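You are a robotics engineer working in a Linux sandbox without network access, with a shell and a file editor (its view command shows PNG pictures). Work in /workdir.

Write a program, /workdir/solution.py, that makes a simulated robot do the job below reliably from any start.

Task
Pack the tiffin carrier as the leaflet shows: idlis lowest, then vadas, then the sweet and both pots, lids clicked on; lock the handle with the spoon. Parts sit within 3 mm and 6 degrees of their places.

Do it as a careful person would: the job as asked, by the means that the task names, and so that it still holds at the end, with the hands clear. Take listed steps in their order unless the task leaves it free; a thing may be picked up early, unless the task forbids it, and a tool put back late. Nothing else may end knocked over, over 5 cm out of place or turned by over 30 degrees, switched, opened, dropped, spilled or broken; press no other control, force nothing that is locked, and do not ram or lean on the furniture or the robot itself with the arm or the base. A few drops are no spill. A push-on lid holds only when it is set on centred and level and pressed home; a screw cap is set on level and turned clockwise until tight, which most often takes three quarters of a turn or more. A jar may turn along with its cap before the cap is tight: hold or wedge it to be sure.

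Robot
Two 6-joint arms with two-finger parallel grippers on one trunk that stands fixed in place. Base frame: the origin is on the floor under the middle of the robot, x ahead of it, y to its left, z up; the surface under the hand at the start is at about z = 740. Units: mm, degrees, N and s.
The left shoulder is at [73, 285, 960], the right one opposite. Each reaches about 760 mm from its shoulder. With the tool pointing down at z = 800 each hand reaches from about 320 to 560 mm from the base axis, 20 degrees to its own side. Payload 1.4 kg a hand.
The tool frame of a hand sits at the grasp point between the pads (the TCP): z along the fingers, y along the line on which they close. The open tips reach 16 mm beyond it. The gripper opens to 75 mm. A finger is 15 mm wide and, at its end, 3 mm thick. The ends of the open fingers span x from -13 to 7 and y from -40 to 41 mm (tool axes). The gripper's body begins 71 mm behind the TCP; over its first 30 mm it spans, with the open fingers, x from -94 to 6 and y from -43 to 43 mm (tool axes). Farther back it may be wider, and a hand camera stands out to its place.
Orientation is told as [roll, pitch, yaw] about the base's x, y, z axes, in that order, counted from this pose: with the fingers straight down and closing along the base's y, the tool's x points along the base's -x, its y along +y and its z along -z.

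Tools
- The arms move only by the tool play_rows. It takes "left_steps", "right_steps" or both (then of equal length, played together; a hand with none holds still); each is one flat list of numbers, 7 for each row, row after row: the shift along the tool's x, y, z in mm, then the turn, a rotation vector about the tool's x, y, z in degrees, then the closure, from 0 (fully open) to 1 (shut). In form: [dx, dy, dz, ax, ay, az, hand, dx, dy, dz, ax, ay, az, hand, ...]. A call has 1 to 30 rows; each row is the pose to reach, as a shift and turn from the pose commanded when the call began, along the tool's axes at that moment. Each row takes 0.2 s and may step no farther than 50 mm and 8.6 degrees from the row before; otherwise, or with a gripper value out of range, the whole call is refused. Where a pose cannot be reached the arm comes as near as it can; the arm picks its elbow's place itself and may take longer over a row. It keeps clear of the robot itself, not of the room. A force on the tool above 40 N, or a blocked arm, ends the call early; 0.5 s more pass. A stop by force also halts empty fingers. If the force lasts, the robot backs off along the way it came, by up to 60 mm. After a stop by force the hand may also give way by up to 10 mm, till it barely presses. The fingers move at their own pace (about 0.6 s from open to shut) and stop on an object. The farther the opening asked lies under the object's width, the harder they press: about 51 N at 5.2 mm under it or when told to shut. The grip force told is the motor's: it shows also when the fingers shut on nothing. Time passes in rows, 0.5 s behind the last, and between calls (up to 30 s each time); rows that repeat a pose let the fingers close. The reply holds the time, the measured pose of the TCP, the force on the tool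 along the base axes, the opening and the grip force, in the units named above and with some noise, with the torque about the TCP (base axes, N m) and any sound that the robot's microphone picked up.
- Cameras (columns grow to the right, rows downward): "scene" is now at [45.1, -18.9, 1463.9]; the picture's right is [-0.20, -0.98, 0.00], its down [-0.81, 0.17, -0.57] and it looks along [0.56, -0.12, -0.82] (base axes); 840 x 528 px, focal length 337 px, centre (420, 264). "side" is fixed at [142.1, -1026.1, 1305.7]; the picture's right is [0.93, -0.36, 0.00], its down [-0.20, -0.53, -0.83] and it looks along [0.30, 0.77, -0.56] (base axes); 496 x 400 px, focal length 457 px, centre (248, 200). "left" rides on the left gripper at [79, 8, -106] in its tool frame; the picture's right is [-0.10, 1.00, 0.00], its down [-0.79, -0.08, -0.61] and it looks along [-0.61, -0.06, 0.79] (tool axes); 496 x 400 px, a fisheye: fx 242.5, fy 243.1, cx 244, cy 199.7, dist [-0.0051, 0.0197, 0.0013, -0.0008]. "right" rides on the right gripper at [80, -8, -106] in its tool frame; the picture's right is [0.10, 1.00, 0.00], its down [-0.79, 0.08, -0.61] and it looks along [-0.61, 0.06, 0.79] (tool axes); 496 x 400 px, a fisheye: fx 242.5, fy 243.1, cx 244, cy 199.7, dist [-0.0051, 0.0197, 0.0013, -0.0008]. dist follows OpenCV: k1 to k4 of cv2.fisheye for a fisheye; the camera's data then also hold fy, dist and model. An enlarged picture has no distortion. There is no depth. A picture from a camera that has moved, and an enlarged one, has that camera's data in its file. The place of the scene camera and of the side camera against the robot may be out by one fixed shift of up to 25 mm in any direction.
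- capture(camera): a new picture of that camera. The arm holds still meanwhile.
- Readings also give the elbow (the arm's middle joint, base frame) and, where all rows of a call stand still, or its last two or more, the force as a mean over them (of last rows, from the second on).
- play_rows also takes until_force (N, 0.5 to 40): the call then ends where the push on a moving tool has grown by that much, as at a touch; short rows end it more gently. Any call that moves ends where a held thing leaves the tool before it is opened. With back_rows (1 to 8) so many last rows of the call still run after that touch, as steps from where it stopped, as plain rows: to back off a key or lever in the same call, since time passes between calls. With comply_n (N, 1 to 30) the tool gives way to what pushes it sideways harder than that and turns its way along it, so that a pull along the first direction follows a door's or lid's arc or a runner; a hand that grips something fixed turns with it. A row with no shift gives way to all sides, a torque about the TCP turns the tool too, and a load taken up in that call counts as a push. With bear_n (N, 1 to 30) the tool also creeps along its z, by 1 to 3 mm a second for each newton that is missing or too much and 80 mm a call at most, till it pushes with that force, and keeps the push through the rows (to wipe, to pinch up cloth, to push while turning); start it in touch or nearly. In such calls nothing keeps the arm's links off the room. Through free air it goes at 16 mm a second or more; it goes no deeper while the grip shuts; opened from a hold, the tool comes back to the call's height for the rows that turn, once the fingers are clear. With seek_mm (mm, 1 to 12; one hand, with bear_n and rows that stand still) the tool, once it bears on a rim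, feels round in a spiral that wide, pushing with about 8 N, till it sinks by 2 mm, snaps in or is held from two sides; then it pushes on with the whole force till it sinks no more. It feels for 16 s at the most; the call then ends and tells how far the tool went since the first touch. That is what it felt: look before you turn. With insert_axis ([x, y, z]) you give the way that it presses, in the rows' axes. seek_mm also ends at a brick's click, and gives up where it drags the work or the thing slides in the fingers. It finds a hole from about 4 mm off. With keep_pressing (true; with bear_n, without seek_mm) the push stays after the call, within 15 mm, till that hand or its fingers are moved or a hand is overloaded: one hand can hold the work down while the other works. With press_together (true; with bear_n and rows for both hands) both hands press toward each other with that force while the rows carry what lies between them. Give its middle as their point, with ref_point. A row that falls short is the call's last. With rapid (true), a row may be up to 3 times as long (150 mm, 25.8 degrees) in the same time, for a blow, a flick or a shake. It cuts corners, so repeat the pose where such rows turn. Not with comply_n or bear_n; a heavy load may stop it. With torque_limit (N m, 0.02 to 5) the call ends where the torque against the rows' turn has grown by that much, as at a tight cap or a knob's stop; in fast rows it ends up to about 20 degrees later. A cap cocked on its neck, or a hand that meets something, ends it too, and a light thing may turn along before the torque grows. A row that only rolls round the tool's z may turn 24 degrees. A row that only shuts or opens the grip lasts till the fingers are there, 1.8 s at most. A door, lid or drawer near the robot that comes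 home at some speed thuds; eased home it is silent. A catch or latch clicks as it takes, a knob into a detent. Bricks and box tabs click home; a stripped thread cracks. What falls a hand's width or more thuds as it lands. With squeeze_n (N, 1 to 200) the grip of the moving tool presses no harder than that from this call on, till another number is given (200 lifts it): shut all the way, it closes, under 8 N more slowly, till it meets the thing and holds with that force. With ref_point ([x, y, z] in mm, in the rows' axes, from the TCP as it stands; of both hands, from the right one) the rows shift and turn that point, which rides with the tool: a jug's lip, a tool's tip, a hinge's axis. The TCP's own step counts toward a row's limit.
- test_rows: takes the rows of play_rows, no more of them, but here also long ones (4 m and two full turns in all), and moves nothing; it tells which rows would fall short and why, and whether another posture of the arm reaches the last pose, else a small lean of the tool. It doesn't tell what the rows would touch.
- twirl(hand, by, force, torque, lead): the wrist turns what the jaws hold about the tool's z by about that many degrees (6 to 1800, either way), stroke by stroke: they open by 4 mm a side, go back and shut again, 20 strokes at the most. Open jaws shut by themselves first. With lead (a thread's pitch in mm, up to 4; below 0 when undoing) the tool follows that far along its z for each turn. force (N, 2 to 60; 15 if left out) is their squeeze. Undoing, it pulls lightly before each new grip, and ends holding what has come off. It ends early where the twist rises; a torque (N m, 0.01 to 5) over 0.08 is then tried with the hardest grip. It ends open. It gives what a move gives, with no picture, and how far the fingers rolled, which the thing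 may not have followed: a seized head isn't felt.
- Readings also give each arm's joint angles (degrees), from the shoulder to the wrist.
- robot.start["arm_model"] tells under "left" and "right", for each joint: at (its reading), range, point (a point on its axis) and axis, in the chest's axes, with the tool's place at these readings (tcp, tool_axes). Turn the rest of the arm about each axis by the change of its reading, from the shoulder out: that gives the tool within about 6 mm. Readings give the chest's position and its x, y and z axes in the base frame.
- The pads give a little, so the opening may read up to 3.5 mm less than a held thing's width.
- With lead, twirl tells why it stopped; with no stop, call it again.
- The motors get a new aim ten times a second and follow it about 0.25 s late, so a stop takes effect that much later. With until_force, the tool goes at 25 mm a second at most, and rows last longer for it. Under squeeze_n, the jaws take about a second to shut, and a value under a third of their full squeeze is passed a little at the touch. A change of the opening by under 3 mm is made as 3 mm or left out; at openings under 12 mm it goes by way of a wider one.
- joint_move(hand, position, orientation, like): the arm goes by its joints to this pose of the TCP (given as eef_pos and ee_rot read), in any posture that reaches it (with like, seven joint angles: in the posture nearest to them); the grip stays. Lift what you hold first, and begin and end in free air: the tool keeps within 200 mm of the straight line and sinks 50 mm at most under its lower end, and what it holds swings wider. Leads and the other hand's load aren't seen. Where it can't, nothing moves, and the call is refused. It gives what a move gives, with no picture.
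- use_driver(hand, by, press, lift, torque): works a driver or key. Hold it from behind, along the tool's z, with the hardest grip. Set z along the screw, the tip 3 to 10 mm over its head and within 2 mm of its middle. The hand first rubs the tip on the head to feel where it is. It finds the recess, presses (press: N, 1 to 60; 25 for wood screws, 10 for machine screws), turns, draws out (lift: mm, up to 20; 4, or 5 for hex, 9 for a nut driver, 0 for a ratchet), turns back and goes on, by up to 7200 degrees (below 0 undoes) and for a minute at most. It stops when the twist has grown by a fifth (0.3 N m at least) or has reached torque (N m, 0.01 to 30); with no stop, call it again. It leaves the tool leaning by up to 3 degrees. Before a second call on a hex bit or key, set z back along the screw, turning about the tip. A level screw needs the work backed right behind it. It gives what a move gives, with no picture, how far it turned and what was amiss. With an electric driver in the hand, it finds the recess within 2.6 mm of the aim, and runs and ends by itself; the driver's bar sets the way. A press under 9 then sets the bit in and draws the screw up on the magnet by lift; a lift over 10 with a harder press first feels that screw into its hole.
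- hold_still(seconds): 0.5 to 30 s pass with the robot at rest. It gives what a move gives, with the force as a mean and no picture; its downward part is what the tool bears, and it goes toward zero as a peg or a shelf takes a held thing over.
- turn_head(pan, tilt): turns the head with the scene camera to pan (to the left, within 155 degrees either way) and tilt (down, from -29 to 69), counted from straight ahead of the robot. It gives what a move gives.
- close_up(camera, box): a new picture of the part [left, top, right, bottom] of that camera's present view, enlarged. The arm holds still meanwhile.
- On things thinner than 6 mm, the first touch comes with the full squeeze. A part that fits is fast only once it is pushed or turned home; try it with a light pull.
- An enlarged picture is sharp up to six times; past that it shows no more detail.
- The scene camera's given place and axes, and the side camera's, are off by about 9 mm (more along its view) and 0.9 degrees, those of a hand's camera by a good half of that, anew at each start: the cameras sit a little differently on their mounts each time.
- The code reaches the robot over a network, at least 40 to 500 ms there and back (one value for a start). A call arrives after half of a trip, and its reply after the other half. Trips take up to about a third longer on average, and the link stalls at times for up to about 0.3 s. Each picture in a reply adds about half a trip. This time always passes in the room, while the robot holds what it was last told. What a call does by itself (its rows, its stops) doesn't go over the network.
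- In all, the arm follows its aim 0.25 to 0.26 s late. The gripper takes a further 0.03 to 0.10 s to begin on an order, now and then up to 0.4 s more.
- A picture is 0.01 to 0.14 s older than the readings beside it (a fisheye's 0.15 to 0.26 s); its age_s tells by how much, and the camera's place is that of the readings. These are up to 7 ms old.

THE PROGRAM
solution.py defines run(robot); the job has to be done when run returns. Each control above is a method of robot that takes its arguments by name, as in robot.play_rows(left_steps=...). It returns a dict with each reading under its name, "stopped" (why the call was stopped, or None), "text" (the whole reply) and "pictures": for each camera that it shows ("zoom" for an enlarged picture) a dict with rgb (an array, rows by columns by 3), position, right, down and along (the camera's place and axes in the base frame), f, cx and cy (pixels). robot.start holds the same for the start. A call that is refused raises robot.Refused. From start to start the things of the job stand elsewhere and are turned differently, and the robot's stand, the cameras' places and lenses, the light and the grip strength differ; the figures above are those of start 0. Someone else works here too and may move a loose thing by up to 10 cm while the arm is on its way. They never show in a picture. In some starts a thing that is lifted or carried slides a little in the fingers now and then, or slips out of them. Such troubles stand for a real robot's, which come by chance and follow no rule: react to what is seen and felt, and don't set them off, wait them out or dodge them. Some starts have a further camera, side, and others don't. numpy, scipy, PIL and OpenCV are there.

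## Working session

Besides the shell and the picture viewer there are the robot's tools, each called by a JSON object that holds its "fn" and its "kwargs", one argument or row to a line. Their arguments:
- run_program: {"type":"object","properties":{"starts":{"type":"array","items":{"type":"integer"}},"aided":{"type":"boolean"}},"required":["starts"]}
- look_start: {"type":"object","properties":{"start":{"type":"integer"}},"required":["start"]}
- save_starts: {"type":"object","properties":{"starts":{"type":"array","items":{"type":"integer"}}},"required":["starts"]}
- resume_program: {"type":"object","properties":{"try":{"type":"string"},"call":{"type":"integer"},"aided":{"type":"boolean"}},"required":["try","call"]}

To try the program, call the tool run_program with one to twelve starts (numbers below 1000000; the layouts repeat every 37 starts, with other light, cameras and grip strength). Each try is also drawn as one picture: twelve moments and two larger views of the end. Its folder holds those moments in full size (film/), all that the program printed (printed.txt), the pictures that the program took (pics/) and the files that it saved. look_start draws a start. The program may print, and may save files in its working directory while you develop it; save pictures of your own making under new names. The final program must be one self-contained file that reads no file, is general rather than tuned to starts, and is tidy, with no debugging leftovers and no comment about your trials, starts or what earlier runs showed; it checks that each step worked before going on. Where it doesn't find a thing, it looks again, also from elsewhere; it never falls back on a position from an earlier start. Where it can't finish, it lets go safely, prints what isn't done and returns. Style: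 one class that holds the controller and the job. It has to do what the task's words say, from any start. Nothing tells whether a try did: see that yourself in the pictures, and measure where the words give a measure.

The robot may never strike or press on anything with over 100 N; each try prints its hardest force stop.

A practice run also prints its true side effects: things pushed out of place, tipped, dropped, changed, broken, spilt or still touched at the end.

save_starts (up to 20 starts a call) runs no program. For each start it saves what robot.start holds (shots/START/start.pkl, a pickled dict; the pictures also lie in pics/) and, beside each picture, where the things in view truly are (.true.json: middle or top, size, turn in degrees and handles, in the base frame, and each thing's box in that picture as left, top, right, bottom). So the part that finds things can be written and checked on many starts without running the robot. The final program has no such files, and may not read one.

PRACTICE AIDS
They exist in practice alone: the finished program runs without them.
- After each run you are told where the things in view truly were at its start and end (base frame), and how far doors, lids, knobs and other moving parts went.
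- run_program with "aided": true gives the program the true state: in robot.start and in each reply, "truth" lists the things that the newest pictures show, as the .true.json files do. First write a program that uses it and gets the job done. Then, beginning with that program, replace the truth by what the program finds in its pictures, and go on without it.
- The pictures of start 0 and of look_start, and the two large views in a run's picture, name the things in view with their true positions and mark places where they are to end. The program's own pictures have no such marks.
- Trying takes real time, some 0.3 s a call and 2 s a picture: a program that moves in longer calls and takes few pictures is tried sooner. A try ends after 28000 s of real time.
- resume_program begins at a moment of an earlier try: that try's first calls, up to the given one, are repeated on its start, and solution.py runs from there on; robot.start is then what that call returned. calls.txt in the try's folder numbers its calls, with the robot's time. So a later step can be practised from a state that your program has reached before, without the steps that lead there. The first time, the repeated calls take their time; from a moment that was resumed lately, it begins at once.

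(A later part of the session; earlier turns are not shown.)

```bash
    def viewpoint(self, hand, centre, ways, distances, avoid=np.zeros((0, 3))):
        """The tool pose with most room from which the camera sees a point along one of these ways."""
        points, mount, options = np.vstack([self.obstacles(hand), avoid]), self.cameras[hand].local, []
''',
'''            cost = 0.03 * abs(yaw) + 0.02 * distance + 0.01 * self.miss(hand, T)
            options.append((min(self.clearance(hand, T, self.arms[hand].gap, points), 25) - cost, cost, T))
        value, cost, T = max(options, key=lambda option: option[0])
        return T if value + cost > 8 else None
''','''            options.append((0.03 * abs(yaw) + 0.02 * distance + 0.01 * self.miss(hand, T), T))
        best, best_value = None, -np.inf
        for cost, T in sorted(options, key=lambda option: option[0]):
            room = min(self.clearance(hand, T, self.arms[hand].gap, points), 25) if 25 - cost > best_value else 0
            if room > 8 and room - cost > best_value:
                best, best_value = T, room - cost
        if best is None:
            raise Trouble(f"no place for the {hand} camera to look from")
        return best
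''')
EOF
cat > src/i_carry.py <<'EOF'

    # ------------------------------------------------------------ choosing grips and places

    def hover(self, thing, grip):
        """How far above a grip the fingertips are well clear of the thing."""
        return min(thing.shape.height, 60 + grip[2, 3]) - moved(grip, [0, 0, 15])[2] + 24

    def opening(self, thing):
        """How wide the fingers go round a thing; in a tin there is little room."""
        return thing.shape.width + 7 if thing.parent is not None and thing.shape.pinch else thing.shape.opening

    def best_of(self, hand, thing, grip, poses, points, rises, gap):
        """Of these poses of a thing, the one in which a grip has most room: that room and the pose."""
        best = (-5.0, None)
        for T in sorted(poses, key=lambda T: abs(wrap(heading(-(T @ grip)[:, 0]) - heading(T[:3, 3] - SHOULDER[hand])))):
            own = moved(T, thing.shape.skin[::3]) if thing.shape.height > 45 else None
            room = self.room_along(hand, [raised(T @ grip, rises[0])], gap, points, own, best[0])
            if room > best[0]:
                room = min(room, self.room_along(hand, [raised(T @ grip, rise) for rise in rises[1:]], gap, points,
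                                                 None, best[0]))
            if room > best[0]:
                best = (room, T)
            if room > 14:
                break
        return best

    def ways_to_take(self, thing, ways, at=None):
        """Rates hands and grips for a thing as it lies, or as it would lie at another pose."""
        at = thing.pose if at is None else at
        points, rated = self.things_skin([thing], at[:3, 3]), []
        for way in ways:
            rise = self.hover(thing, way.grip)
            room, T = self.best_of(way.hand, thing, way.grip, [at @ S for S in turns_of(thing.shape)],
                                   points, (0, rise, rise / 2), self.opening(thing))
            if T is not None:
                rated.append(SimpleNamespace(**{**vars(way), "take_room": room, "symmetry": inverse(at) @ T}))
        return rated

    def ways_to_put(self, thing, ways, place, rise):
        """Rates hands and grips for setting a thing down at a place, coming from this high above; the best first."""
        points, rated = self.things_skin([thing], place[:3, 3]), []
        for way in ways:
            room, T = self.best_of(way.hand, thing, way.grip, [place @ S for S in turns_of(thing.shape)],
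                                   points, (0, rise, rise / 3, 2 * rise / 3), thing.shape.width + 6)
            if T is not None:
                rated.append(SimpleNamespace(**{**vars(way), "put_room": room, "place": T}))
        return sorted(rated, key=lambda way: -way.put_room)

    def tuned(self, thing, way, rise):
        """Searches round a way of setting down a round thing for the turn, lean and pad point with most room."""
        pinch, place, points = thing.shape.pinch, way.place, self.things_skin([thing], way.place[:3, 3])
        here = np.r_[0, to_polar(way.grip)[4:], 0]
        low, high = [-40, -10, -pinch.side, -pinch.play], [40, 50, pinch.side, pinch.play]
        for scale in (1, 1, 1, 0.5, 0.5):
            for trial in np.unique(np.clip(here + scale * np.array(list(product(
                    (-5, 0, 5), (-4, 0, 4), (-2, 0, 2), (-2, 0, 2)))), low, high), axis=0):
                T, grip = place @ pose(yaw=trial[0]), pinch.grip(*trial[1:])
                room = self.room_along(way.hand, [raised(T @ grip, rise * share) for share in (0, 1, 0.33, 0.67)],
                                       thing.shape.width + 6, points, floor=way.put_room + 0.1)
                if room > way.put_room + 0.1:
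                    here, way = trial, SimpleNamespace(hand=way.hand, grip=grip, place=T, put_room=room)
        return way

    @staticmethod
    def merit(way):
        """Room counts most; then an upright hand, whose camera sees more."""
        return (min(way.take_room, 8) + min(way.put_room, 12) + 0.1 * min(way.take_room, way.put_room, 20)
                - 0.03 * abs(lean(way.grip) - 160))

    @staticmethod
    def all_ways(grips, hands=HANDS):
        return [SimpleNamespace(hand=hand, grip=grip) for hand in hands for grip in grips]

    def keep_free(self):
        """Circles on the table that must stay free round the frame: its own, and that of the leaning hand."""
        spot = self.frame_place
        return [] if spot is None else [(spot[:3, 3], 66.0), (moved(spot, [0, -135, 0]), 35.0)]

    def spots(self, thing):
        """Free places on the table for a thing, those with most room round them and nearest to it first."""
        shape, space = thing.shape, self.view.space([other for other in self.things if other is not thing])
        spine = np.outer(np.linspace(-1, 1, 7), [shape.footprint[:, 0].max() - shape.breadth, 0, 0])
        zones, options = [] if thing is self.frame else self.keep_free(), []
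        for x, y in product(range(240, 660, 20), range(-600, 440, 20)):
            for yaw in range(0, shape.period or 1, 30) if space([x, y])[0] > shape.breadth + 14 else ():
                T = pose((x, y, TABLE), yaw=yaw)
                room = min([space(moved(T, spine)).min()] + [
                    np.linalg.norm((moved(T, spine) - centre)[:, :2], axis=1).min() - radius
                    for centre, radius in zones]) - shape.breadth
                if room > 14:
                    options.append((min(room, 45) - 0.08 * np.linalg.norm(T[:3, 3] - thing.position), T))
        return [T for _, T in sorted(options, key=lambda option: -option[0])]

    def way_to_table(self, thing, ways, wanted=()):
        """One of these ways, with a free spot to put the thing from which one of the wanted ways can take it."""
        for spot in self.spots(thing):
            if wanted and not any(way.take_room > 8 for way in self.ways_to_take(thing, wanted[:4], spot)):
                continue
            way = max(self.ways_to_put(thing, ways, spot, 40), key=self.merit, default=None)
            if way is not None and way.put_room > 8:
                return way
        raise Trouble(f"no free spot for the {thing.kind}")

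    def move_aside(self, thing, wanted=()):
        """Moves a thing to a free spot, from which one of the wanted ways can take it."""
        ways = sorted(self.ways_to_take(thing, self.all_ways(thing.shape.grips)), key=lambda way: -way.take_room)
        if not ways or ways[0].take_room < 3:
            self.pull_nearer(thing)
            return
        ways = [way for way in ways if way.take_room >= min(10, 0.7 * ways[0].take_room)]
        way = self.way_to_table(thing, ways[::1 + len(ways) // 10], wanted)
        if self.take(thing, way):
            self.put_on_table(way.hand, way.place)

    def fetch(self, thing, place, rise, hands=HANDS, grips=None):
        """Takes a thing up in a grip that suits its place, by way of the table if need be.

        Returns the hand, and the turn against its place with which the thing is to be set down.
        """
        for _ in range(7):
            spot = place()
            ways = self.ways_to_put(thing, self.all_ways(grips or thing.shape.grips, hands), spot, rise)
            if ways and thing.shape.pinch and ways[0].put_room < 9:
                firsts = ways[:2] + [way for way in ways[2:] if way.hand != ways[0].hand][:2] + ways[2:8:3]
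                ways = sorted(ways + [self.tuned(thing, way, rise) for way in firsts], key=lambda way: -way.put_room)
            if not ways or ways[0].put_room < 1:
                raise Trouble(f"no grip suits the {thing.kind}'s place")
            ways = [way for way in ways if way.put_room >= min(9, 0.75 * ways[0].put_room)]
            way = max(self.ways_to_take(thing, ways), key=self.merit, default=None)
            if way is None or way.take_room < (3 if thing.parent is None else 1):
                self.move_aside(thing, ways)
            elif self.take(thing, way):
                return way.hand, inverse(spot) @ way.place
        raise Trouble(f"could not take up the {thing.kind}")

    # ------------------------------------------------------------ taking and putting

    def shut_on(self, hand, thing):
        """Shuts the fingers on a thing; returns whether they hold it."""
        arm, shape = self.arms[hand], thing.shape
        if shape.squeeze > SOFT:
            self.set_gap(hand, 0, squeeze_n=shape.squeeze)
            return shape.least_gap < arm.gap < shape.width + 5
        # A squeeze limit is passed at the touch; an opening just under the food's width is not.
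        for under in (1.5, 2.4, 3.4):
            self.set_gap(hand, shape.width - under, squeeze_n=SOFT)
            if self.reply[hand + "_finger_force"] > 2.2:
                return arm.gap < shape.width + 2
            self.set_gap(hand, shape.width + 4)
        return False

    def grasp(self, thing, way):
        """Grips a thing; returns False, knowing anew where it lies, if that did not work."""
        hand, arm = way.hand, self.arms[way.hand]
        self.make_way(hand)
        self.world.rename(thing, way.symmetry)
        planned, rise = thing.pose @ way.grip, self.hover(thing, way.grip)
        self.set_gap(hand, self.opening(thing))
        self.travel(hand, raised(planned, rise))
        if not self.look_at(hand, thing) and thing.parent is None:
            self.find_again(thing)
            return False
        if self.strayed(thing.pose @ way.grip, planned) > 14:
            return False
        for height in (rise, min(rise, 18)):
            if self.miss(hand, raised(thing.pose @ way.grip, height)) > 5:
                self.reach(hand, raised(thing.pose @ way.grip, height), within=2)
                if not self.look_at(hand, thing) and thing.parent is None and height == rise:
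                    self.find_again(thing)
                    return False
        self.settle(hand, raised(thing.pose @ way.grip, min(rise, 18)), within=2)
        self.reach(hand, thing.pose @ way.grip, within=0.9 if thing.shape.pinch else 1.4, step=5)
        if not self.shut_on(hand, thing):
            self.set_gap(hand, self.opening(thing))
            self.glide(hand, raised(arm.pose, rise))
            self.world.loosen(thing, [6, 6, 0.2, 0.1, 0.1, 6])
            return False
        self.world.attach(thing, arm)
        self.held[hand] = thing
        self.world.loosen(thing, [1.2, 1.2, 0.6, 1.5, 1.5, 1.5])
        self.world.constrain(arm, thing, way.grip, [self.FREE, 0.5] + [self.FREE] * 4)
        return True

    @staticmethod
    def strayed(A, B):
        way = to_vector(inverse(A) @ B)
        return max(np.linalg.norm(way[:3]), np.linalg.norm(way[3:]))

    def take(self, thing, way):
        if not self.grasp(thing, way):
            return False
        self.lift_clear(way.hand)
        self.look_at_load(way.hand)
        return True

    def lift_clear(self, hand):
        """Draws the hand straight up; a load between the uprights until it is above what it was set on."""
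        arm, load, height = self.arms[hand], self.held[hand], 30.0
        if load not in (None, self.frame) and np.linalg.norm((load.position - self.frame.position)[:2]) < 60:
            top = TABLE + UPRIGHT_TOP if load.shape.radius > 50 else self.tins[-1].position[2] + TIN_HEIGHT
            height = max(top + 15 - load.position[2], 5)
        self.glide(hand, raised(arm.pose, height), step=6)

    def look_at_load(self, hand):
        """Measures how a thing sits in the fingers, unless the camera has a tin's rim edge-on."""
        thing = self.held[hand]
        if thing.kind != "tin" or lean(thing.local) > 143:
            self.world.loosen(thing, [0.5] * 6)
            self.look_at(hand, thing)

    def tool_for(self, hand, place):
        """Where the tool has to be for its load to be at a place."""
        return place @ inverse(self.held[hand].local)

    def release(self, hand, rise, extra=6.0):
        """Opens the fingers a little and draws the hand straight up."""
        arm, width = self.arms[hand], self.held[hand].shape.width
        self.let_go(hand)
        self.set_gap(hand, max(arm.gap, width) + extra)
        start = arm.pose
        self.play(hand, [raised(start, height) for height in np.r_[2:13:3, 18:rise:8, rise]])

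    def put_on_table(self, hand, place):
        thing = self.held[hand]
        self.travel(hand, raised(self.tool_for(hand, place), 35))
        self.look_at_load(hand)
        self.reach(hand, raised(self.tool_for(hand, place), 7), within=2)
        self.glide(hand, raised(self.tool_for(hand, place), -2.5), step=2)
        self.release(hand, self.hover(thing, inverse(thing.local)), 14)
        self.world.loosen(thing, [2, 2, 3, 3, 3, 2])
        self.stand(thing)
        if not self.look_at(hand, thing):
            self.find_again(thing)

    def pull_nearer(self, thing):
        """Drags a tin by the inside of its rim, or the lid by its top, toward the nearer shoulder."""
        if thing.kind not in ("tin", "lid") or thing.parent is not None:
            raise Trouble(f"the {thing.kind} is out of reach")
        hand = min(HANDS, key=lambda hand: np.linalg.norm(thing.position - SHOULDER[hand]))
        radius, height, pad, press = (54, TIN_HEIGHT, (6.5, 0), 0) if thing.kind == "tin" else (40, 7.5, (6.5, 15), 6)
        outward, points = heading(thing.position - SHOULDER[hand]), self.things_skin([thing], thing.position)
        space = self.view.space([other for other in self.things if other is not thing])
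        touch = lambda way, tilt: grip(thing.position + radius * way + height * UP, pad, outward, tilt)
        options = []
        for off, length, tilt in product(range(-45, 46, 15), (30, 50, 70, 90), (40, 44, 48, 52, 56)):
            way = -along(outward + off)
            if space(thing.position + np.outer(np.linspace(10, length, 8), way)).min() > thing.shape.breadth + 5:
                stroke = [raised(touch(way, tilt), 35)] + [shifted(touch(way, tilt), far * way) for far in (0, length / 2, length)]
                room = self.room_along(hand, stroke, 0, points)
                if room > 2:
                    options.append((length * np.cos(off * DEG) + 3 * min(room, 12) - 0.2 * abs(off), way, length, tilt))
        if not options:
            raise Trouble(f"the {thing.kind} is out of reach")
        _, way, length, tilt = max(options, key=lambda option: option[0])
        self.make_way(hand)
        self.set_gap(hand, 0, squeeze_n=10)
        planned = touch(way, tilt)
        self.travel(hand, raised(planned, 35))
        if not self.look_at(hand, thing):
            self.find_again(thing)
        elif self.strayed(touch(way, tilt), planned) < 14:
            self.reach(hand, raised(touch(way, tilt), 20), within=3)
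            start = raised(touch(way, tilt), -press)
            self.reach(hand, start, within=press + 2, step=4, tries=3)
            self.glide(hand, shifted(start, length * way), step=5)
            self.glide(hand, raised(shifted(start, (length - 3) * way), 45))
            self.world.rename(thing, pose(inverse(thing.pose)[:3, :3] @ (length * way)))
            self.world.loosen(thing, [8, 8, 0, 0, 0, 3])
            if not self.look_at(hand, thing):
                self.find_again(thing)
EOF
cat > src/j_job.py <<'EOF'

    # ------------------------------------------------------------ the job: frame and tins

    def choose(self, kind):
        """The thing that the present step is about: the nearest one of its kind, and the same on a new attempt."""
        if self.current is None:
            self.current = min(self.loose(kind), key=lambda thing: np.linalg.norm(thing.position - self.frame.position))
        return self.current

    def in_way(self, spaces):
        """How far each thing is from being in the way of the work at the frame's place."""
        (centre, radius), (side, side_radius) = self.keep_free()
        return {thing: min(space(centre)[0] - radius, space(side)[0] - side_radius if thing.shape.height > 26 else self.FREE)
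                for thing, space in spaces.items()}

    def spaces(self):
        return {thing: self.view.space([thing], edge=False) for thing in self.things if thing is not self.frame}

    def choose_frame_place(self):
        """Where both arms can work on the frame, with few things in the way."""
        duties = [("left", grip(BACK + [0, 0, height], (2, 13), 90, 30)) for height in (20, 130)]
        duties += [("right", grip(np.array([20, -53, 262]), (-8, -7), 200, 30))]
        duties += [("right", grip(np.array([x, 0, SPOON_SEAT]), (4, 14), 180, 38)) for x in (75, 235)]
        spaces, edge, options = self.spaces(), self.view.space([]), []
        for x, y, yaw in product(range(380, 581, 10), range(-180, 121, 10), (0, -12, 12, -24, 24)):
            spot = self.frame_place = pose((x, y, TABLE), yaw=heading([x, y] - SHOULDER["left"][:2]) - 90 + yaw)
            if edge(spot[:3, 3])[0] < 80:
                continue
            gaps = self.in_way(spaces)
            in_way = [thing for thing, gap in gaps.items() if gap < 12]
            if any(not thing.shape.grips or thing.kind in ("idli", "vada") for thing in in_way):
                continue
            margin = min(joint_margin(self.joints(hand, spot @ T)) for hand, T in duties)
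            room = min(gap for gap in gaps.values() if gap >= 12)
            if margin > 5:
                options.append((0.7 * min(margin, 24) + 0.2 * min(room, 40) - 5 * len(in_way) - 0.15 * abs(yaw), spot))
        if not options:
            raise Trouble("no place for the frame within reach of both arms")
        self.frame_place = max(options, key=lambda option: option[0])[1]

    def set_up_frame(self):
        self.current = self.frame
        self.choose_frame_place()
        spot = self.frame_place
        for _ in range(10):
            gaps = self.in_way(self.spaces())
            thing = min((thing for thing in gaps if thing.shape.grips), key=gaps.get)
            if gaps[thing] < 9:
                self.move_aside(thing)
                continue
            hand, turned = self.fetch(self.frame, lambda: spot, 30)
            self.put_on_table(hand, spot @ turned)
            if np.linalg.norm(self.frame.position - spot[:3, 3]) < 10:
                self.world.rename(self.frame, turned)
                return
        raise Trouble("could not set the frame in its place")

    def lower(self, hand, place, heights, watch, within=0.7):
        """Lowers a load in stages toward its place, lining it up anew at each; returns False if it is held up."""
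        for height in heights:
            goal = lambda: raised(self.tool_for(hand, place()), height)
            if self.miss(hand, goal()) > 5 and not self.feel(hand, goal()):
                return False
            for _ in range(3):
                self.world.loosen(self.held[hand], [0.3] * 6)
                watch()
                miss = self.miss(hand, goal())
                self.reach(hand, goal(), within, step=3)
                if miss < 2.5:
                    break
        return True

    def seat(self, hand, place, depth=3.0):
        """Sets the load down from just above its place; returns how far above that it came to rest."""
        goal = self.tool_for(hand, place)
        self.glide(hand, raised(goal, -depth), step=1.5)
        self.note("seat", self.arms[hand].position - goal[:3, 3])
        return self.arms[hand].position[2] - goal[2, 3]

    def nudged(self):
        """Allows for the frame having slid a little under a touch."""
        self.world.loosen(self.frame, [1.2, 1.2, 0, 0, 0, 0.8])

    def watcher(self, cameras, things, centre, half):
        """A function that measures things from these cameras round a point of the frame; the first must be seen."""
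        def watch():
            seen = [thing for camera in cameras for thing in self.look(camera, things, moved(self.frame.pose, centre), half)]
            if things[0] not in seen:
                raise Trouble(f"the {things[0].kind} is not where it was")
        return watch

    def leave_on_frame(self, hand, turned, rise, extra):
        """Lets go of a part of the carrier, which from now on goes with the frame."""
        thing = self.held[hand]
        self.release(hand, rise, extra)
        self.world.attach(thing, self.frame)
        self.world.rename(thing, turned)
        self.world.loosen(thing, [1, 1, 2, 1.5, 1.5, 1])
        self.nudged()

    def confirm_seat(self, thing, seen, height):
        """Checks that a part was seen lying level in the middle of the frame at this height."""
        off = to_vector(pose(-height * UP) @ thing.local)
        self.note(thing.kind, "off", off)
        if thing not in seen or np.abs(off[:3]).max() > 2.8 or lean(thing.local) > 2.5:
            raise Trouble(f"the {thing.kind} is not seated")
        self.rest_on(thing, self.frame, height)

    def stack_tin(self, level):
        tin, frame = self.choose("tin"), self.frame
        floor = BASE_FLOOR + level * TIN_PITCH
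        over = UPRIGHT_TOP - floor
        upright_grips = [grip for grip in tin.shape.grips if lean(grip) > 147]
        hand, turned = self.fetch(tin, lambda: raised(frame.pose, floor), over + 20, grips=upright_grips)
        place = lambda: raised(frame.pose, floor) @ turned

        def watch():
            self.look(hand, [tin, frame])
            if frame not in self.look(hand, [tin, frame] + self.tins[-1:], moved(tin.pose, 10 * UP), 105) and \
                    tin.position[2] > TABLE + UPRIGHT_TOP and not self.look_at("scene", frame):
                raise Trouble("the frame is not where it was")

        self.travel(hand, raised(self.tool_for(hand, place()), over + 20))
        for _ in range(3):
            if self.lower(hand, place, (over + 18, over + 5, over - 22), watch) and \
                    self.lower(hand, place, (10,), watch, within=1.2):
                break
            self.lift_clear(hand)
            self.nudged()
            self.world.loosen(tin, [2] * 6)
        else:
            raise Trouble("the tin does not go down the uprights")
        self.seat(hand, place())
        self.leave_on_frame(hand, turned, 50, 14)
        self.confirm_seat(tin, self.inspect(hand, tin, [frame]), floor)
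        self.buried |= set(self.contents() if self.tins else ())
        self.tins.append(tin)

    def inspect(self, hand, top, others):
        """Looks down on the topmost part and on other things; returns those that were found."""
        centre = moved(top.pose, 0.5 * top.shape.height * UP)
        azimuth = heading(centre - SHOULDER[hand])
        self.travel(hand, self.viewpoint(hand, centre, [aimed(azimuth, tilt)[:, 2] for tilt in (6, 16, 26)], (180, 220, 260)))
        return self.look(hand, [top] + others, centre, 85)

    # ------------------------------------------------------------ the job: what goes into the tins

    def contents(self):
        return [thing for thing in self.things if thing.parent is self.tins[-1]]

    def set_in(self, thing, support, spot, hands=HANDS):
        """Sets a thing down in the topmost tin, at a spot of that tin or of a pot in it; returns the hand."""
        tin = self.tins[-1]
        over = tin.position[2] + TIN_HEIGHT - moved(support.pose, spot)[2]
        hand, turned = self.fetch(thing, lambda: support.pose @ pose(spot), over + 15, hands)
        place = lambda: support.pose @ pose(spot) @ turned
        self.travel(hand, raised(self.tool_for(hand, place()), over + 12))
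        watch = self.watcher([hand], [tin, thing] + self.contents(), tin.local[:3, 3] + 45 * UP, 85)
        if not self.lower(hand, place, (over + 10, 18), watch):
            raise Trouble(f"something is in the way of the {thing.kind}")
        self.reach(hand, raised(self.tool_for(hand, place()), 5), 0.7, step=3)
        self.seat(hand, place(), 1.0)
        self.release(hand, over + 8)
        self.world.attach(thing, tin)
        self.world.loosen(thing, [1.5, 1.5, 2, 3, 3, 1])
        if support is tin:
            self.rest_on(thing, tin, TIN_FLOOR)
        self.nudged()
        return hand

    def check_tin(self, hand, thing):
        """Measures all that lies in the topmost tin; this thing must be among it."""
        for piece in self.contents():
            self.world.loosen(piece, [1, 1, 0, 0, 0, 0])
        others = [thing] + [piece for piece in self.contents() if piece is not thing]
        if thing not in self.inspect(hand, self.tins[-1], others):
            self.fallen = hand, thing
            raise Trouble(f"the {thing.kind} does not lie in the tin as it should")

    def pusher(self, piece, way, yaw, tilt, side):
        """The pose in which the shut fingertips touch a round piece so as to push it this way."""
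        R, shape = aimed(yaw, tilt, side), piece.shape
        tips = FINGERTIPS @ R.T
        lift = 7 - tips[:, 2].min()
        rings = shape.skin[::32]
        ahead = tips @ way + np.interp(tips[:, 2] + lift, rings[:, 2], rings[:, 0], right=-self.FREE)
        touch = tips[ahead > ahead.max() - 0.4].mean(0)
        touch += way * (ahead.max() - touch @ way)
        return pose(piece.position + [-touch[0], -touch[1], lift], R)

    def push(self, hand, piece, spot):
        """Slides a piece toward a spot of its tin with the shut fingers, a long way only in part; False if there is no room."""
        tin = self.tins[-1]
        aim = lambda: (moved(tin.pose, spot) - piece.position) * [1, 1, 0]
        way, length = unit(aim()), np.linalg.norm(aim())
        length = length if length < 12 else 0.7 * length
        points, best = self.things_skin([piece], piece.position), (0.0, None)
        for facing, tilts in ((180, (36, 41, 46)), (0, (20, 35, 45)), (90, (0, 20, 35)), (-90, (0, 20, 35))):
            for off, tilt, side in product((0, -10, 10, -20, 20), tilts, (0, -7, 7)):
                angles = heading(way) + facing + off, tilt, side
                T = self.pusher(piece, way, *angles)
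                stroke = [shifted(T, way * length), shifted(T, -3 * way), raised(T, 25), raised(T, 55)]
                room = min(self.room_along(hand, stroke, 0, points, floor=best[0]), 8) - 0.03 * abs(off)
                best = max(best, (room, angles), key=lambda option: option[0])
        self.note("push", aim(), best[0], np.array(best[1] or 0.0) - [heading(way), 0, 0])
        if best[0] < 0.5:
            return False
        start = lambda: shifted(self.pusher(piece, way, *best[1]), -3 * way)
        self.set_gap(hand, 0, squeeze_n=10)
        self.travel(hand, raised(start(), 55))
        self.look(hand, [tin], moved(tin.pose, 45 * UP), 85)
        self.reach(hand, raised(start(), 20), 1.0)
        self.look(hand, [tin, piece], moved(tin.pose, 35 * UP), 80)
        self.reach(hand, start(), 0.8, step=3)
        end = shifted(start(), (3 + length) * way)
        self.glide(hand, end, step=1.5)
        self.settle(hand, end, 0.7, 2)
        back = shifted(end, -3 * way)
        self.play(hand, [raised(back, height) for height in (0, 3, 8, 16, 28, 40, 52)])
        self.world.rename(piece, pose(inverse(piece.pose)[:3, :3] @ (length * way)))
        self.world.loosen(piece, np.array([1, 1, 0, 0, 0, 0]) * (1 + 0.15 * length))
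        self.nudged()
        return True

    def put_piece(self, kind, spot, start=None):
        """Puts a piece at its spot of the topmost tin.

        Beside the front spots the fingers have no room round a cake: it is set down at start and pushed on.
        """
        piece, tin = self.choose(kind), self.tins[-1]
        hands = ("left",) if kind in ("idli", "vada") else HANDS
        hand = hands[0] if piece.parent is tin else self.set_in(piece, tin, spot if start is None else start, hands)
        for attempt in range(7):
            self.check_tin(hand, piece)
            off = np.linalg.norm((piece.local[:3, 3] - spot)[:2])
            self.note(kind, "off", piece.local[:3, 3] - spot)
            if off < 1.5 + 0.12 * attempt:
                return
            if not self.push(hand, piece, spot):
                if off < 2.2:
                    return
                hand = self.set_in(piece, tin, spot if start is None else start, hands)
        if off > 2.8:
            raise Trouble(f"the {kind} is not at its place")

    def press(self, cap):
        """Presses a pot's lid straight down with the shut fingers; returns the hand and whether it clicked."""
        top = lambda: moved(cap.pose, cap.shape.height * UP)
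        points = self.things_skin([cap], cap.position)

        def rated(hand, yaw, tilt):
            T = grip(top(), (4 if tilt else 0.5, 15), yaw, tilt)
            return min(self.room_along(hand, [raised(T, -5), raised(T, 40)], 0, points), 12) - 0.3 * tilt

        hand, yaw, tilt = max(product(HANDS, range(0, 360, 15), (0, 8, 16, 24, 32)), key=lambda option: rated(*option))
        arm, touch = self.arms[hand], lambda: grip(top(), (4 if tilt else 0.5, 15), yaw, tilt)
        self.make_way(hand)
        self.set_gap(hand, 0, squeeze_n=30)
        self.travel(hand, raised(touch(), 40))
        self.look(hand, [self.tins[-1], cap], top(), 80)
        self.reach(hand, raised(touch(), 5), 1.0)
        self.glide(hand, raised(touch(), -1), step=1.5)
        self.play(hand, [arm.pose] * 14, bear_n=30, insert_axis=(-UP @ self.command[hand][:3, :3]).tolist())
        clicked = "click" in self.reply["text"]
        self.note("press", hand, tilt, (arm.position - touch()[:3, 3]), self.reply[hand + "_wrist_force"], self.reply["text"][-400:])
        self.glide(hand, raised(arm.pose, 40))
        self.nudged()
        return hand, clicked

    def cap_pot(self, spot):
        cap = self.choose("cap")
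        pot = min((thing for thing in self.contents() if thing.kind == "pot"),
                  key=lambda pot: np.linalg.norm(pot.local[:3, 3] - spot))
        for _ in range(3):
            self.check_tin(self.set_in(cap, pot, (CAP_SEAT + 3) * UP), cap)
            self.note("cap on pot", to_vector(inverse(pot.pose) @ cap.pose))
            hand, clicked = self.press(cap)
            self.world.loosen(cap, [1, 1, 3, 2, 2, 0])
            self.check_tin(hand, cap)
            self.note("cap on pot", to_vector(inverse(pot.pose) @ cap.pose))
            if clicked:
                return
        raise Trouble("a pot's lid does not click on")

    # ------------------------------------------------------------ the job: closing the carrier

    def put_lid(self):
        """The lid only just fits between the uprights: it goes down beside them and slides in."""
        lid, frame = self.choose("lid"), self.frame
        over = UPRIGHT_TOP - LID_SEAT
        hand, turned = self.fetch(lid, lambda: raised(frame.pose, LID_SEAT), over + 15)
        place = lambda aside=0.0: frame.pose @ pose((0, aside, LID_SEAT)) @ turned
        aside = 26 * np.sign(moved(inverse(frame.pose), SHOULDER[hand])[1])
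        watch = self.watcher([hand, "scene"], [frame, self.tins[-1], lid], (LID_SEAT + 25) * UP, 100)
        self.travel(hand, raised(self.tool_for(hand, place(aside)), over + 15))
        if not (self.lower(hand, partial(place, aside), (over + 12, 18), watch) and self.lower(hand, place, (14,), watch)):
            raise Trouble("the lid does not go between the uprights")
        self.seat(hand, place())
        self.leave_on_frame(hand, pose(), 45, 12)
        self.confirm_seat(lid, self.inspect(hand, lid, [frame]), LID_SEAT)
        self.buried |= set(self.contents())

    def watch_from_side(self, busy):
        """Sets the left camera where it sees the near upright's top from the side, clear of the right hand's poses."""
        centre = moved(self.frame.pose, [UPRIGHT_X - 15, 0, SPOON_SEAT])
        ways = [self.frame.pose[:3, :3] @ aimed(yaw, tilt)[:, 2] for yaw in (90, 75) for tilt in (52, 62)]
        avoid = np.vstack([moved(T, GRIPPER_SKIN) for T in busy])
        self.travel("left", self.viewpoint("left", centre, ways, (200, 240, 280), avoid))

    def put_handle(self):
        handle, frame = self.choose("handle"), self.frame
        over = UPRIGHT_TOP - HANDLE_SEAT
        hand, turned = self.fetch(handle, lambda: raised(frame.pose, HANDLE_SEAT), over + 15, ("right",))
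        place = lambda: raised(frame.pose, HANDLE_SEAT) @ turned
        self.travel(hand, raised(self.tool_for(hand, place()), over + 15))
        self.watch_from_side([self.tool_for(hand, place())])
        watch = self.watcher([hand, "left"], [frame, handle], [20, 0, UPRIGHT_TOP - 10], 100)
        for _ in range(4):
            if self.lower(hand, place, (over + 10, over + 3), watch, within=0.5) and self.lower(hand, place, (7,), watch, 1.2):
                break
            self.lift_clear(hand)
            self.nudged()
            self.world.loosen(handle, [2] * 6)
        else:
            raise Trouble("the handle does not go over the uprights")
        self.seat(hand, place())
        self.leave_on_frame(hand, turned, 40, 14)
        centre = moved(frame.pose, HANDLE_SEAT * UP)
        self.confirm_seat(handle, self.look("left", [frame, handle], centre, 100) + self.look(hand, [frame, handle]), HANDLE_SEAT)

    def spoon_at(self, tip, rise=0.0):
        """The spoon's pose on its way through the uprights, by the place of its tip along the frame."""
        return self.frame.pose @ pose((tip + SPOON_TIP, 0, SPOON_SEAT + rise), yaw=180)

    def thread_spoon(self):
        """Takes the spoon by its neck and threads it through both uprights, as far as the fingers let it."""
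        spoon, frame, hand = self.choose("spoon"), self.frame, "right"
        neck = [grip(np.array([SPOON_NECK + 8, 0, 3]), (4.5, 13.5), 0, tilt) for tilt in (34, 38)]
        self.fetch(spoon, lambda: self.spoon_at(UPRIGHT_X + 20), 20, (hand,), neck)
        self.travel(hand, self.tool_for(hand, self.spoon_at(UPRIGHT_X + 22, 8)))
        self.watch_from_side([self.tool_for(hand, self.spoon_at(tip)) for tip in (-70, 0, 80)])
        # Each stop lies just before or just behind something that the tip has to pass.
        stops = ((UPRIGHT_X + 16, 3), (UPRIGHT_X + 5, 1.2), (UPRIGHT_X - 8, 1.2), (34, 1), (-34, 1), (-UPRIGHT_X + 7, 1), (-UPRIGHT_X - 7, 1))
        for tip, rise in stops:
            watch = self.watcher(["left", "scene"], [frame, spoon], [(tip + UPRIGHT_X) / 2 + 15, 0, SPOON_SEAT - 10], 125)
            before = frame.position
            if not self.lower(hand, partial(self.spoon_at, tip, rise), (0,), watch, within=0.6):
                raise Trouble("the spoon does not go through the uprights")
            self.note("spoon", to_vector(inverse(self.spoon_at(tip)) @ spoon.pose), frame.position - before)
        self.leave_on_frame(hand, pose(), 30, 10)

    def push_spoon_home(self):
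        spoon, hand = next(thing for thing in self.things if thing.kind == "spoon"), "right"
        bowl = lambda: spoon.pose @ grip(np.array([-75, 0, 4]), (1, 9), 0, 36)
        watch = self.watcher(["left", "scene"], [spoon, self.frame], [40, 0, SPOON_SEAT - 10], 125)
        for _ in range(4):
            self.world.loosen(spoon, [1.5, 0.5, 0.5, 1, 0.5, 0.5])
            watch()
            short = spoon.local[0, 3] - SPOON_HOME
            self.note("spoon", to_vector(inverse(self.spoon_at(SPOON_HOME - SPOON_TIP)) @ spoon.pose))
            if abs(short) < 1.3:
                return
            self.set_gap(hand, 44)
            self.reach(hand, raised(bowl(), 25), 1.5)
            self.reach(hand, bowl(), 0.7, step=4)
            self.set_gap(hand, 0, squeeze_n=12)
            end = shifted(self.arms[hand].pose, -short * self.frame.pose[:3, 0])
            self.reach(hand, end, 0.6, step=1.5)
            self.set_gap(hand, 44)
            self.glide(hand, raised(end, 30))
            self.world.rename(spoon, pose((short, 0, 0)))
            self.nudged()
        raise Trouble("the spoon is not pushed home")

    # ------------------------------------------------------------ the job as a whole

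    def note(self, *words):
        pass

    def get_ready(self):
        for hand in HANDS:
            self.park(hand)
        self.find_all()

    def steps(self):
        """The job in the leaflet's order: what each step is called, and the step."""
        steps = [("finding the parts", self.get_ready),
                 ("checking the hands", lambda: [self.calibrate(hand) for hand in HANDS]),
                 ("the frame", self.set_up_frame)]
        for level, kind in enumerate(("idli", "vada")):
            steps += [(f"the tin for the {kind}s", partial(self.stack_tin, level)),
                      (f"the first {kind}", partial(self.put_piece, kind, FRONT_LEFT, np.array([-12.6, 15, TIN_FLOOR]))),
                      (f"the second {kind}", partial(self.put_piece, kind, FRONT_RIGHT, np.array([12.6, 15, TIN_FLOOR]))),
                      (f"the third {kind}", partial(self.put_piece, kind, BACK))]
        return steps + [
            ("the top tin", partial(self.stack_tin, 2)),
            ("the sweet", partial(self.put_piece, "laddoo", BACK)),
            ("the first pot", partial(self.put_piece, "pot", FRONT_LEFT)),
            ("the second pot", partial(self.put_piece, "pot", FRONT_RIGHT)),
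            ("the first pot's lid", partial(self.cap_pot, FRONT_LEFT)),
            ("the second pot's lid", partial(self.cap_pot, FRONT_RIGHT)),
            ("the carrier's lid", self.put_lid),
            ("the handle", self.put_handle),
            ("threading the spoon", self.thread_spoon),
            ("pushing the spoon home", self.push_spoon_home),
            ("clearing the hands", lambda: [self.park(hand) for hand in HANDS[::-1]])]

    def attempt(self, step):
        self.current = None
        step()

    def pack(self):
        for _, step in self.steps():
            self.attempt(step)
EOF
python - <<'EOF'
p='/workdir/dev/debug.py'; s=open(p).read()
s=s.replace("r=super().measure(camera,lens,body,shape,screens,*a,**k); f=LAST[0]","""Tc=inverse(s.cameras[camera].pose)@body.pose; pr=s.world.spread(body,s.cameras[camera]); LAST[1]=0
        r=super().measure(camera,lens,body,shape,screens,*a,**k); f=r or LAST[0]
        if f is not None and body.kind:
            os.makedirs('dbg',exist_ok=True); fn=f"dbg/{lens['n']}.pkl"
            with open(fn,'ab') as fh:
                if fh.tell()==0: pickle.dump({**{k:v for k,v in lens.items() if k not in('rgb','image','over')},'png':cv2.imencode('.png',lens['rgb'])[1]},fh)
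                pickle.dump(dict(kind=body.kind,T=Tc,prior=pr,screens=np.float32(screens),after=inverse(s.cameras[camera].pose)@body.pose,ok=r is not None,camera=camera),fh)""")
s=s.replace("LAST=[None]","LAST=[None,0]").replace("LAST[0]=_match(*a,**k); return","LAST[0]=_match(*a,**k); LAST[1]+=1; return")
s=s.replace("{'ok ' if r else 'REJ'} sc","{'ok' if r else 'REJ'}{LAST[1]} sc").replace(" prior {fmt(sp)}"," pr {fmt(sp[:3])}")
s=s.replace("    if robot is not None: J.robot","    for a in ('frame_place','current','fallen'): J.__dict__.setdefault(a,None)\n    if robot is not None: J.robot")
open(p,'w').write(s)
p='/workdir/dev/mock.py'; s=open(p).read()
s=s.replace("    def take(s,thing,way):","""    def shut_on(s,hand,thing): s.arms[hand].gap=thing.shape.width; return True
    def press(s,cap):
        s.reply=dict(s.reply,text='click'); return super().press(cap)
    def take(s,thing,way):""").replace("s.log.append(f'p{a[2][0]:.0f}')","s.log.append(f'p{a[2]:.0f}')")
s=s.replace("    def note(s,*a):\n","    def note(s,*a):\n        if a[0]=='press': s.log.append(f'press{a[1][0]}{a[2]}')\n")
s=s.replace("s.arms[hand].read=q;","s.arms[hand].read=q; s.lead[hand]*=0;").replace("    def put_on_table(s","    def pull_nearer(s,t): s.log.append('PULL'); super().pull_nearer(t)\n    def seat(s,h,p,d=0): return super().seat(h,p,0)\n    def put_on_table(s")
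open(p,'w').write(s)
EOF
python dev/mock.py 0 & python dev/mock.py 9; wait
```

```text
9 121s rows 2255 frame:r54/0(39,39) >[400,20,-129] tin:l52/0(9,16) >[620,-40,60] tin:r32/0(36,13) idli:l30/8(17,7) p2 p7 idli:l30/-7(16,6) p2 p7 idli:l42/0(21,6) tin:r22/0(39,14) vada:l32/8(7,7) p3 p7 vada:l30/-8(15,6) p3 p7 vada:l44/1(20,6) PULL tin:l32/0(39,19) laddoo:l44/0(19,7) pot:r40/0(15,9) pot:l10/0(7,5) TROUBLE no clear way for the left arm @attempt/put_piece/set_in/travel
0 135s rows 3344 laddoo:r26/0(34,36) >[300,-260,-30] frame:r15/0(39,39) >[380,-150,-145] tin:r32/0(39,13) idli:l30/8(15,7) p2 p7 idli:l30/-7(18,6) p2 p7 idli:l42/0(17,6) tin:r12/0(25,19) vada:l32/8(16,7) p3 p7 vada:l30/-8(17,6) p3 p7 vada:l42/0(16,6) tin:l32/0(39,19) laddoo:l44/0(16,7) pot:r40/0(22,9) pot:r10/0(23,5) cap:r38/0(26,5) pressr0 cap:r10/0(39,5) pressr0 lid:r38/0(36,17) handle:r20/0(39,28) TROUBLE no grip suits the spoon's place @attempt/thread_spoon/fetch
```

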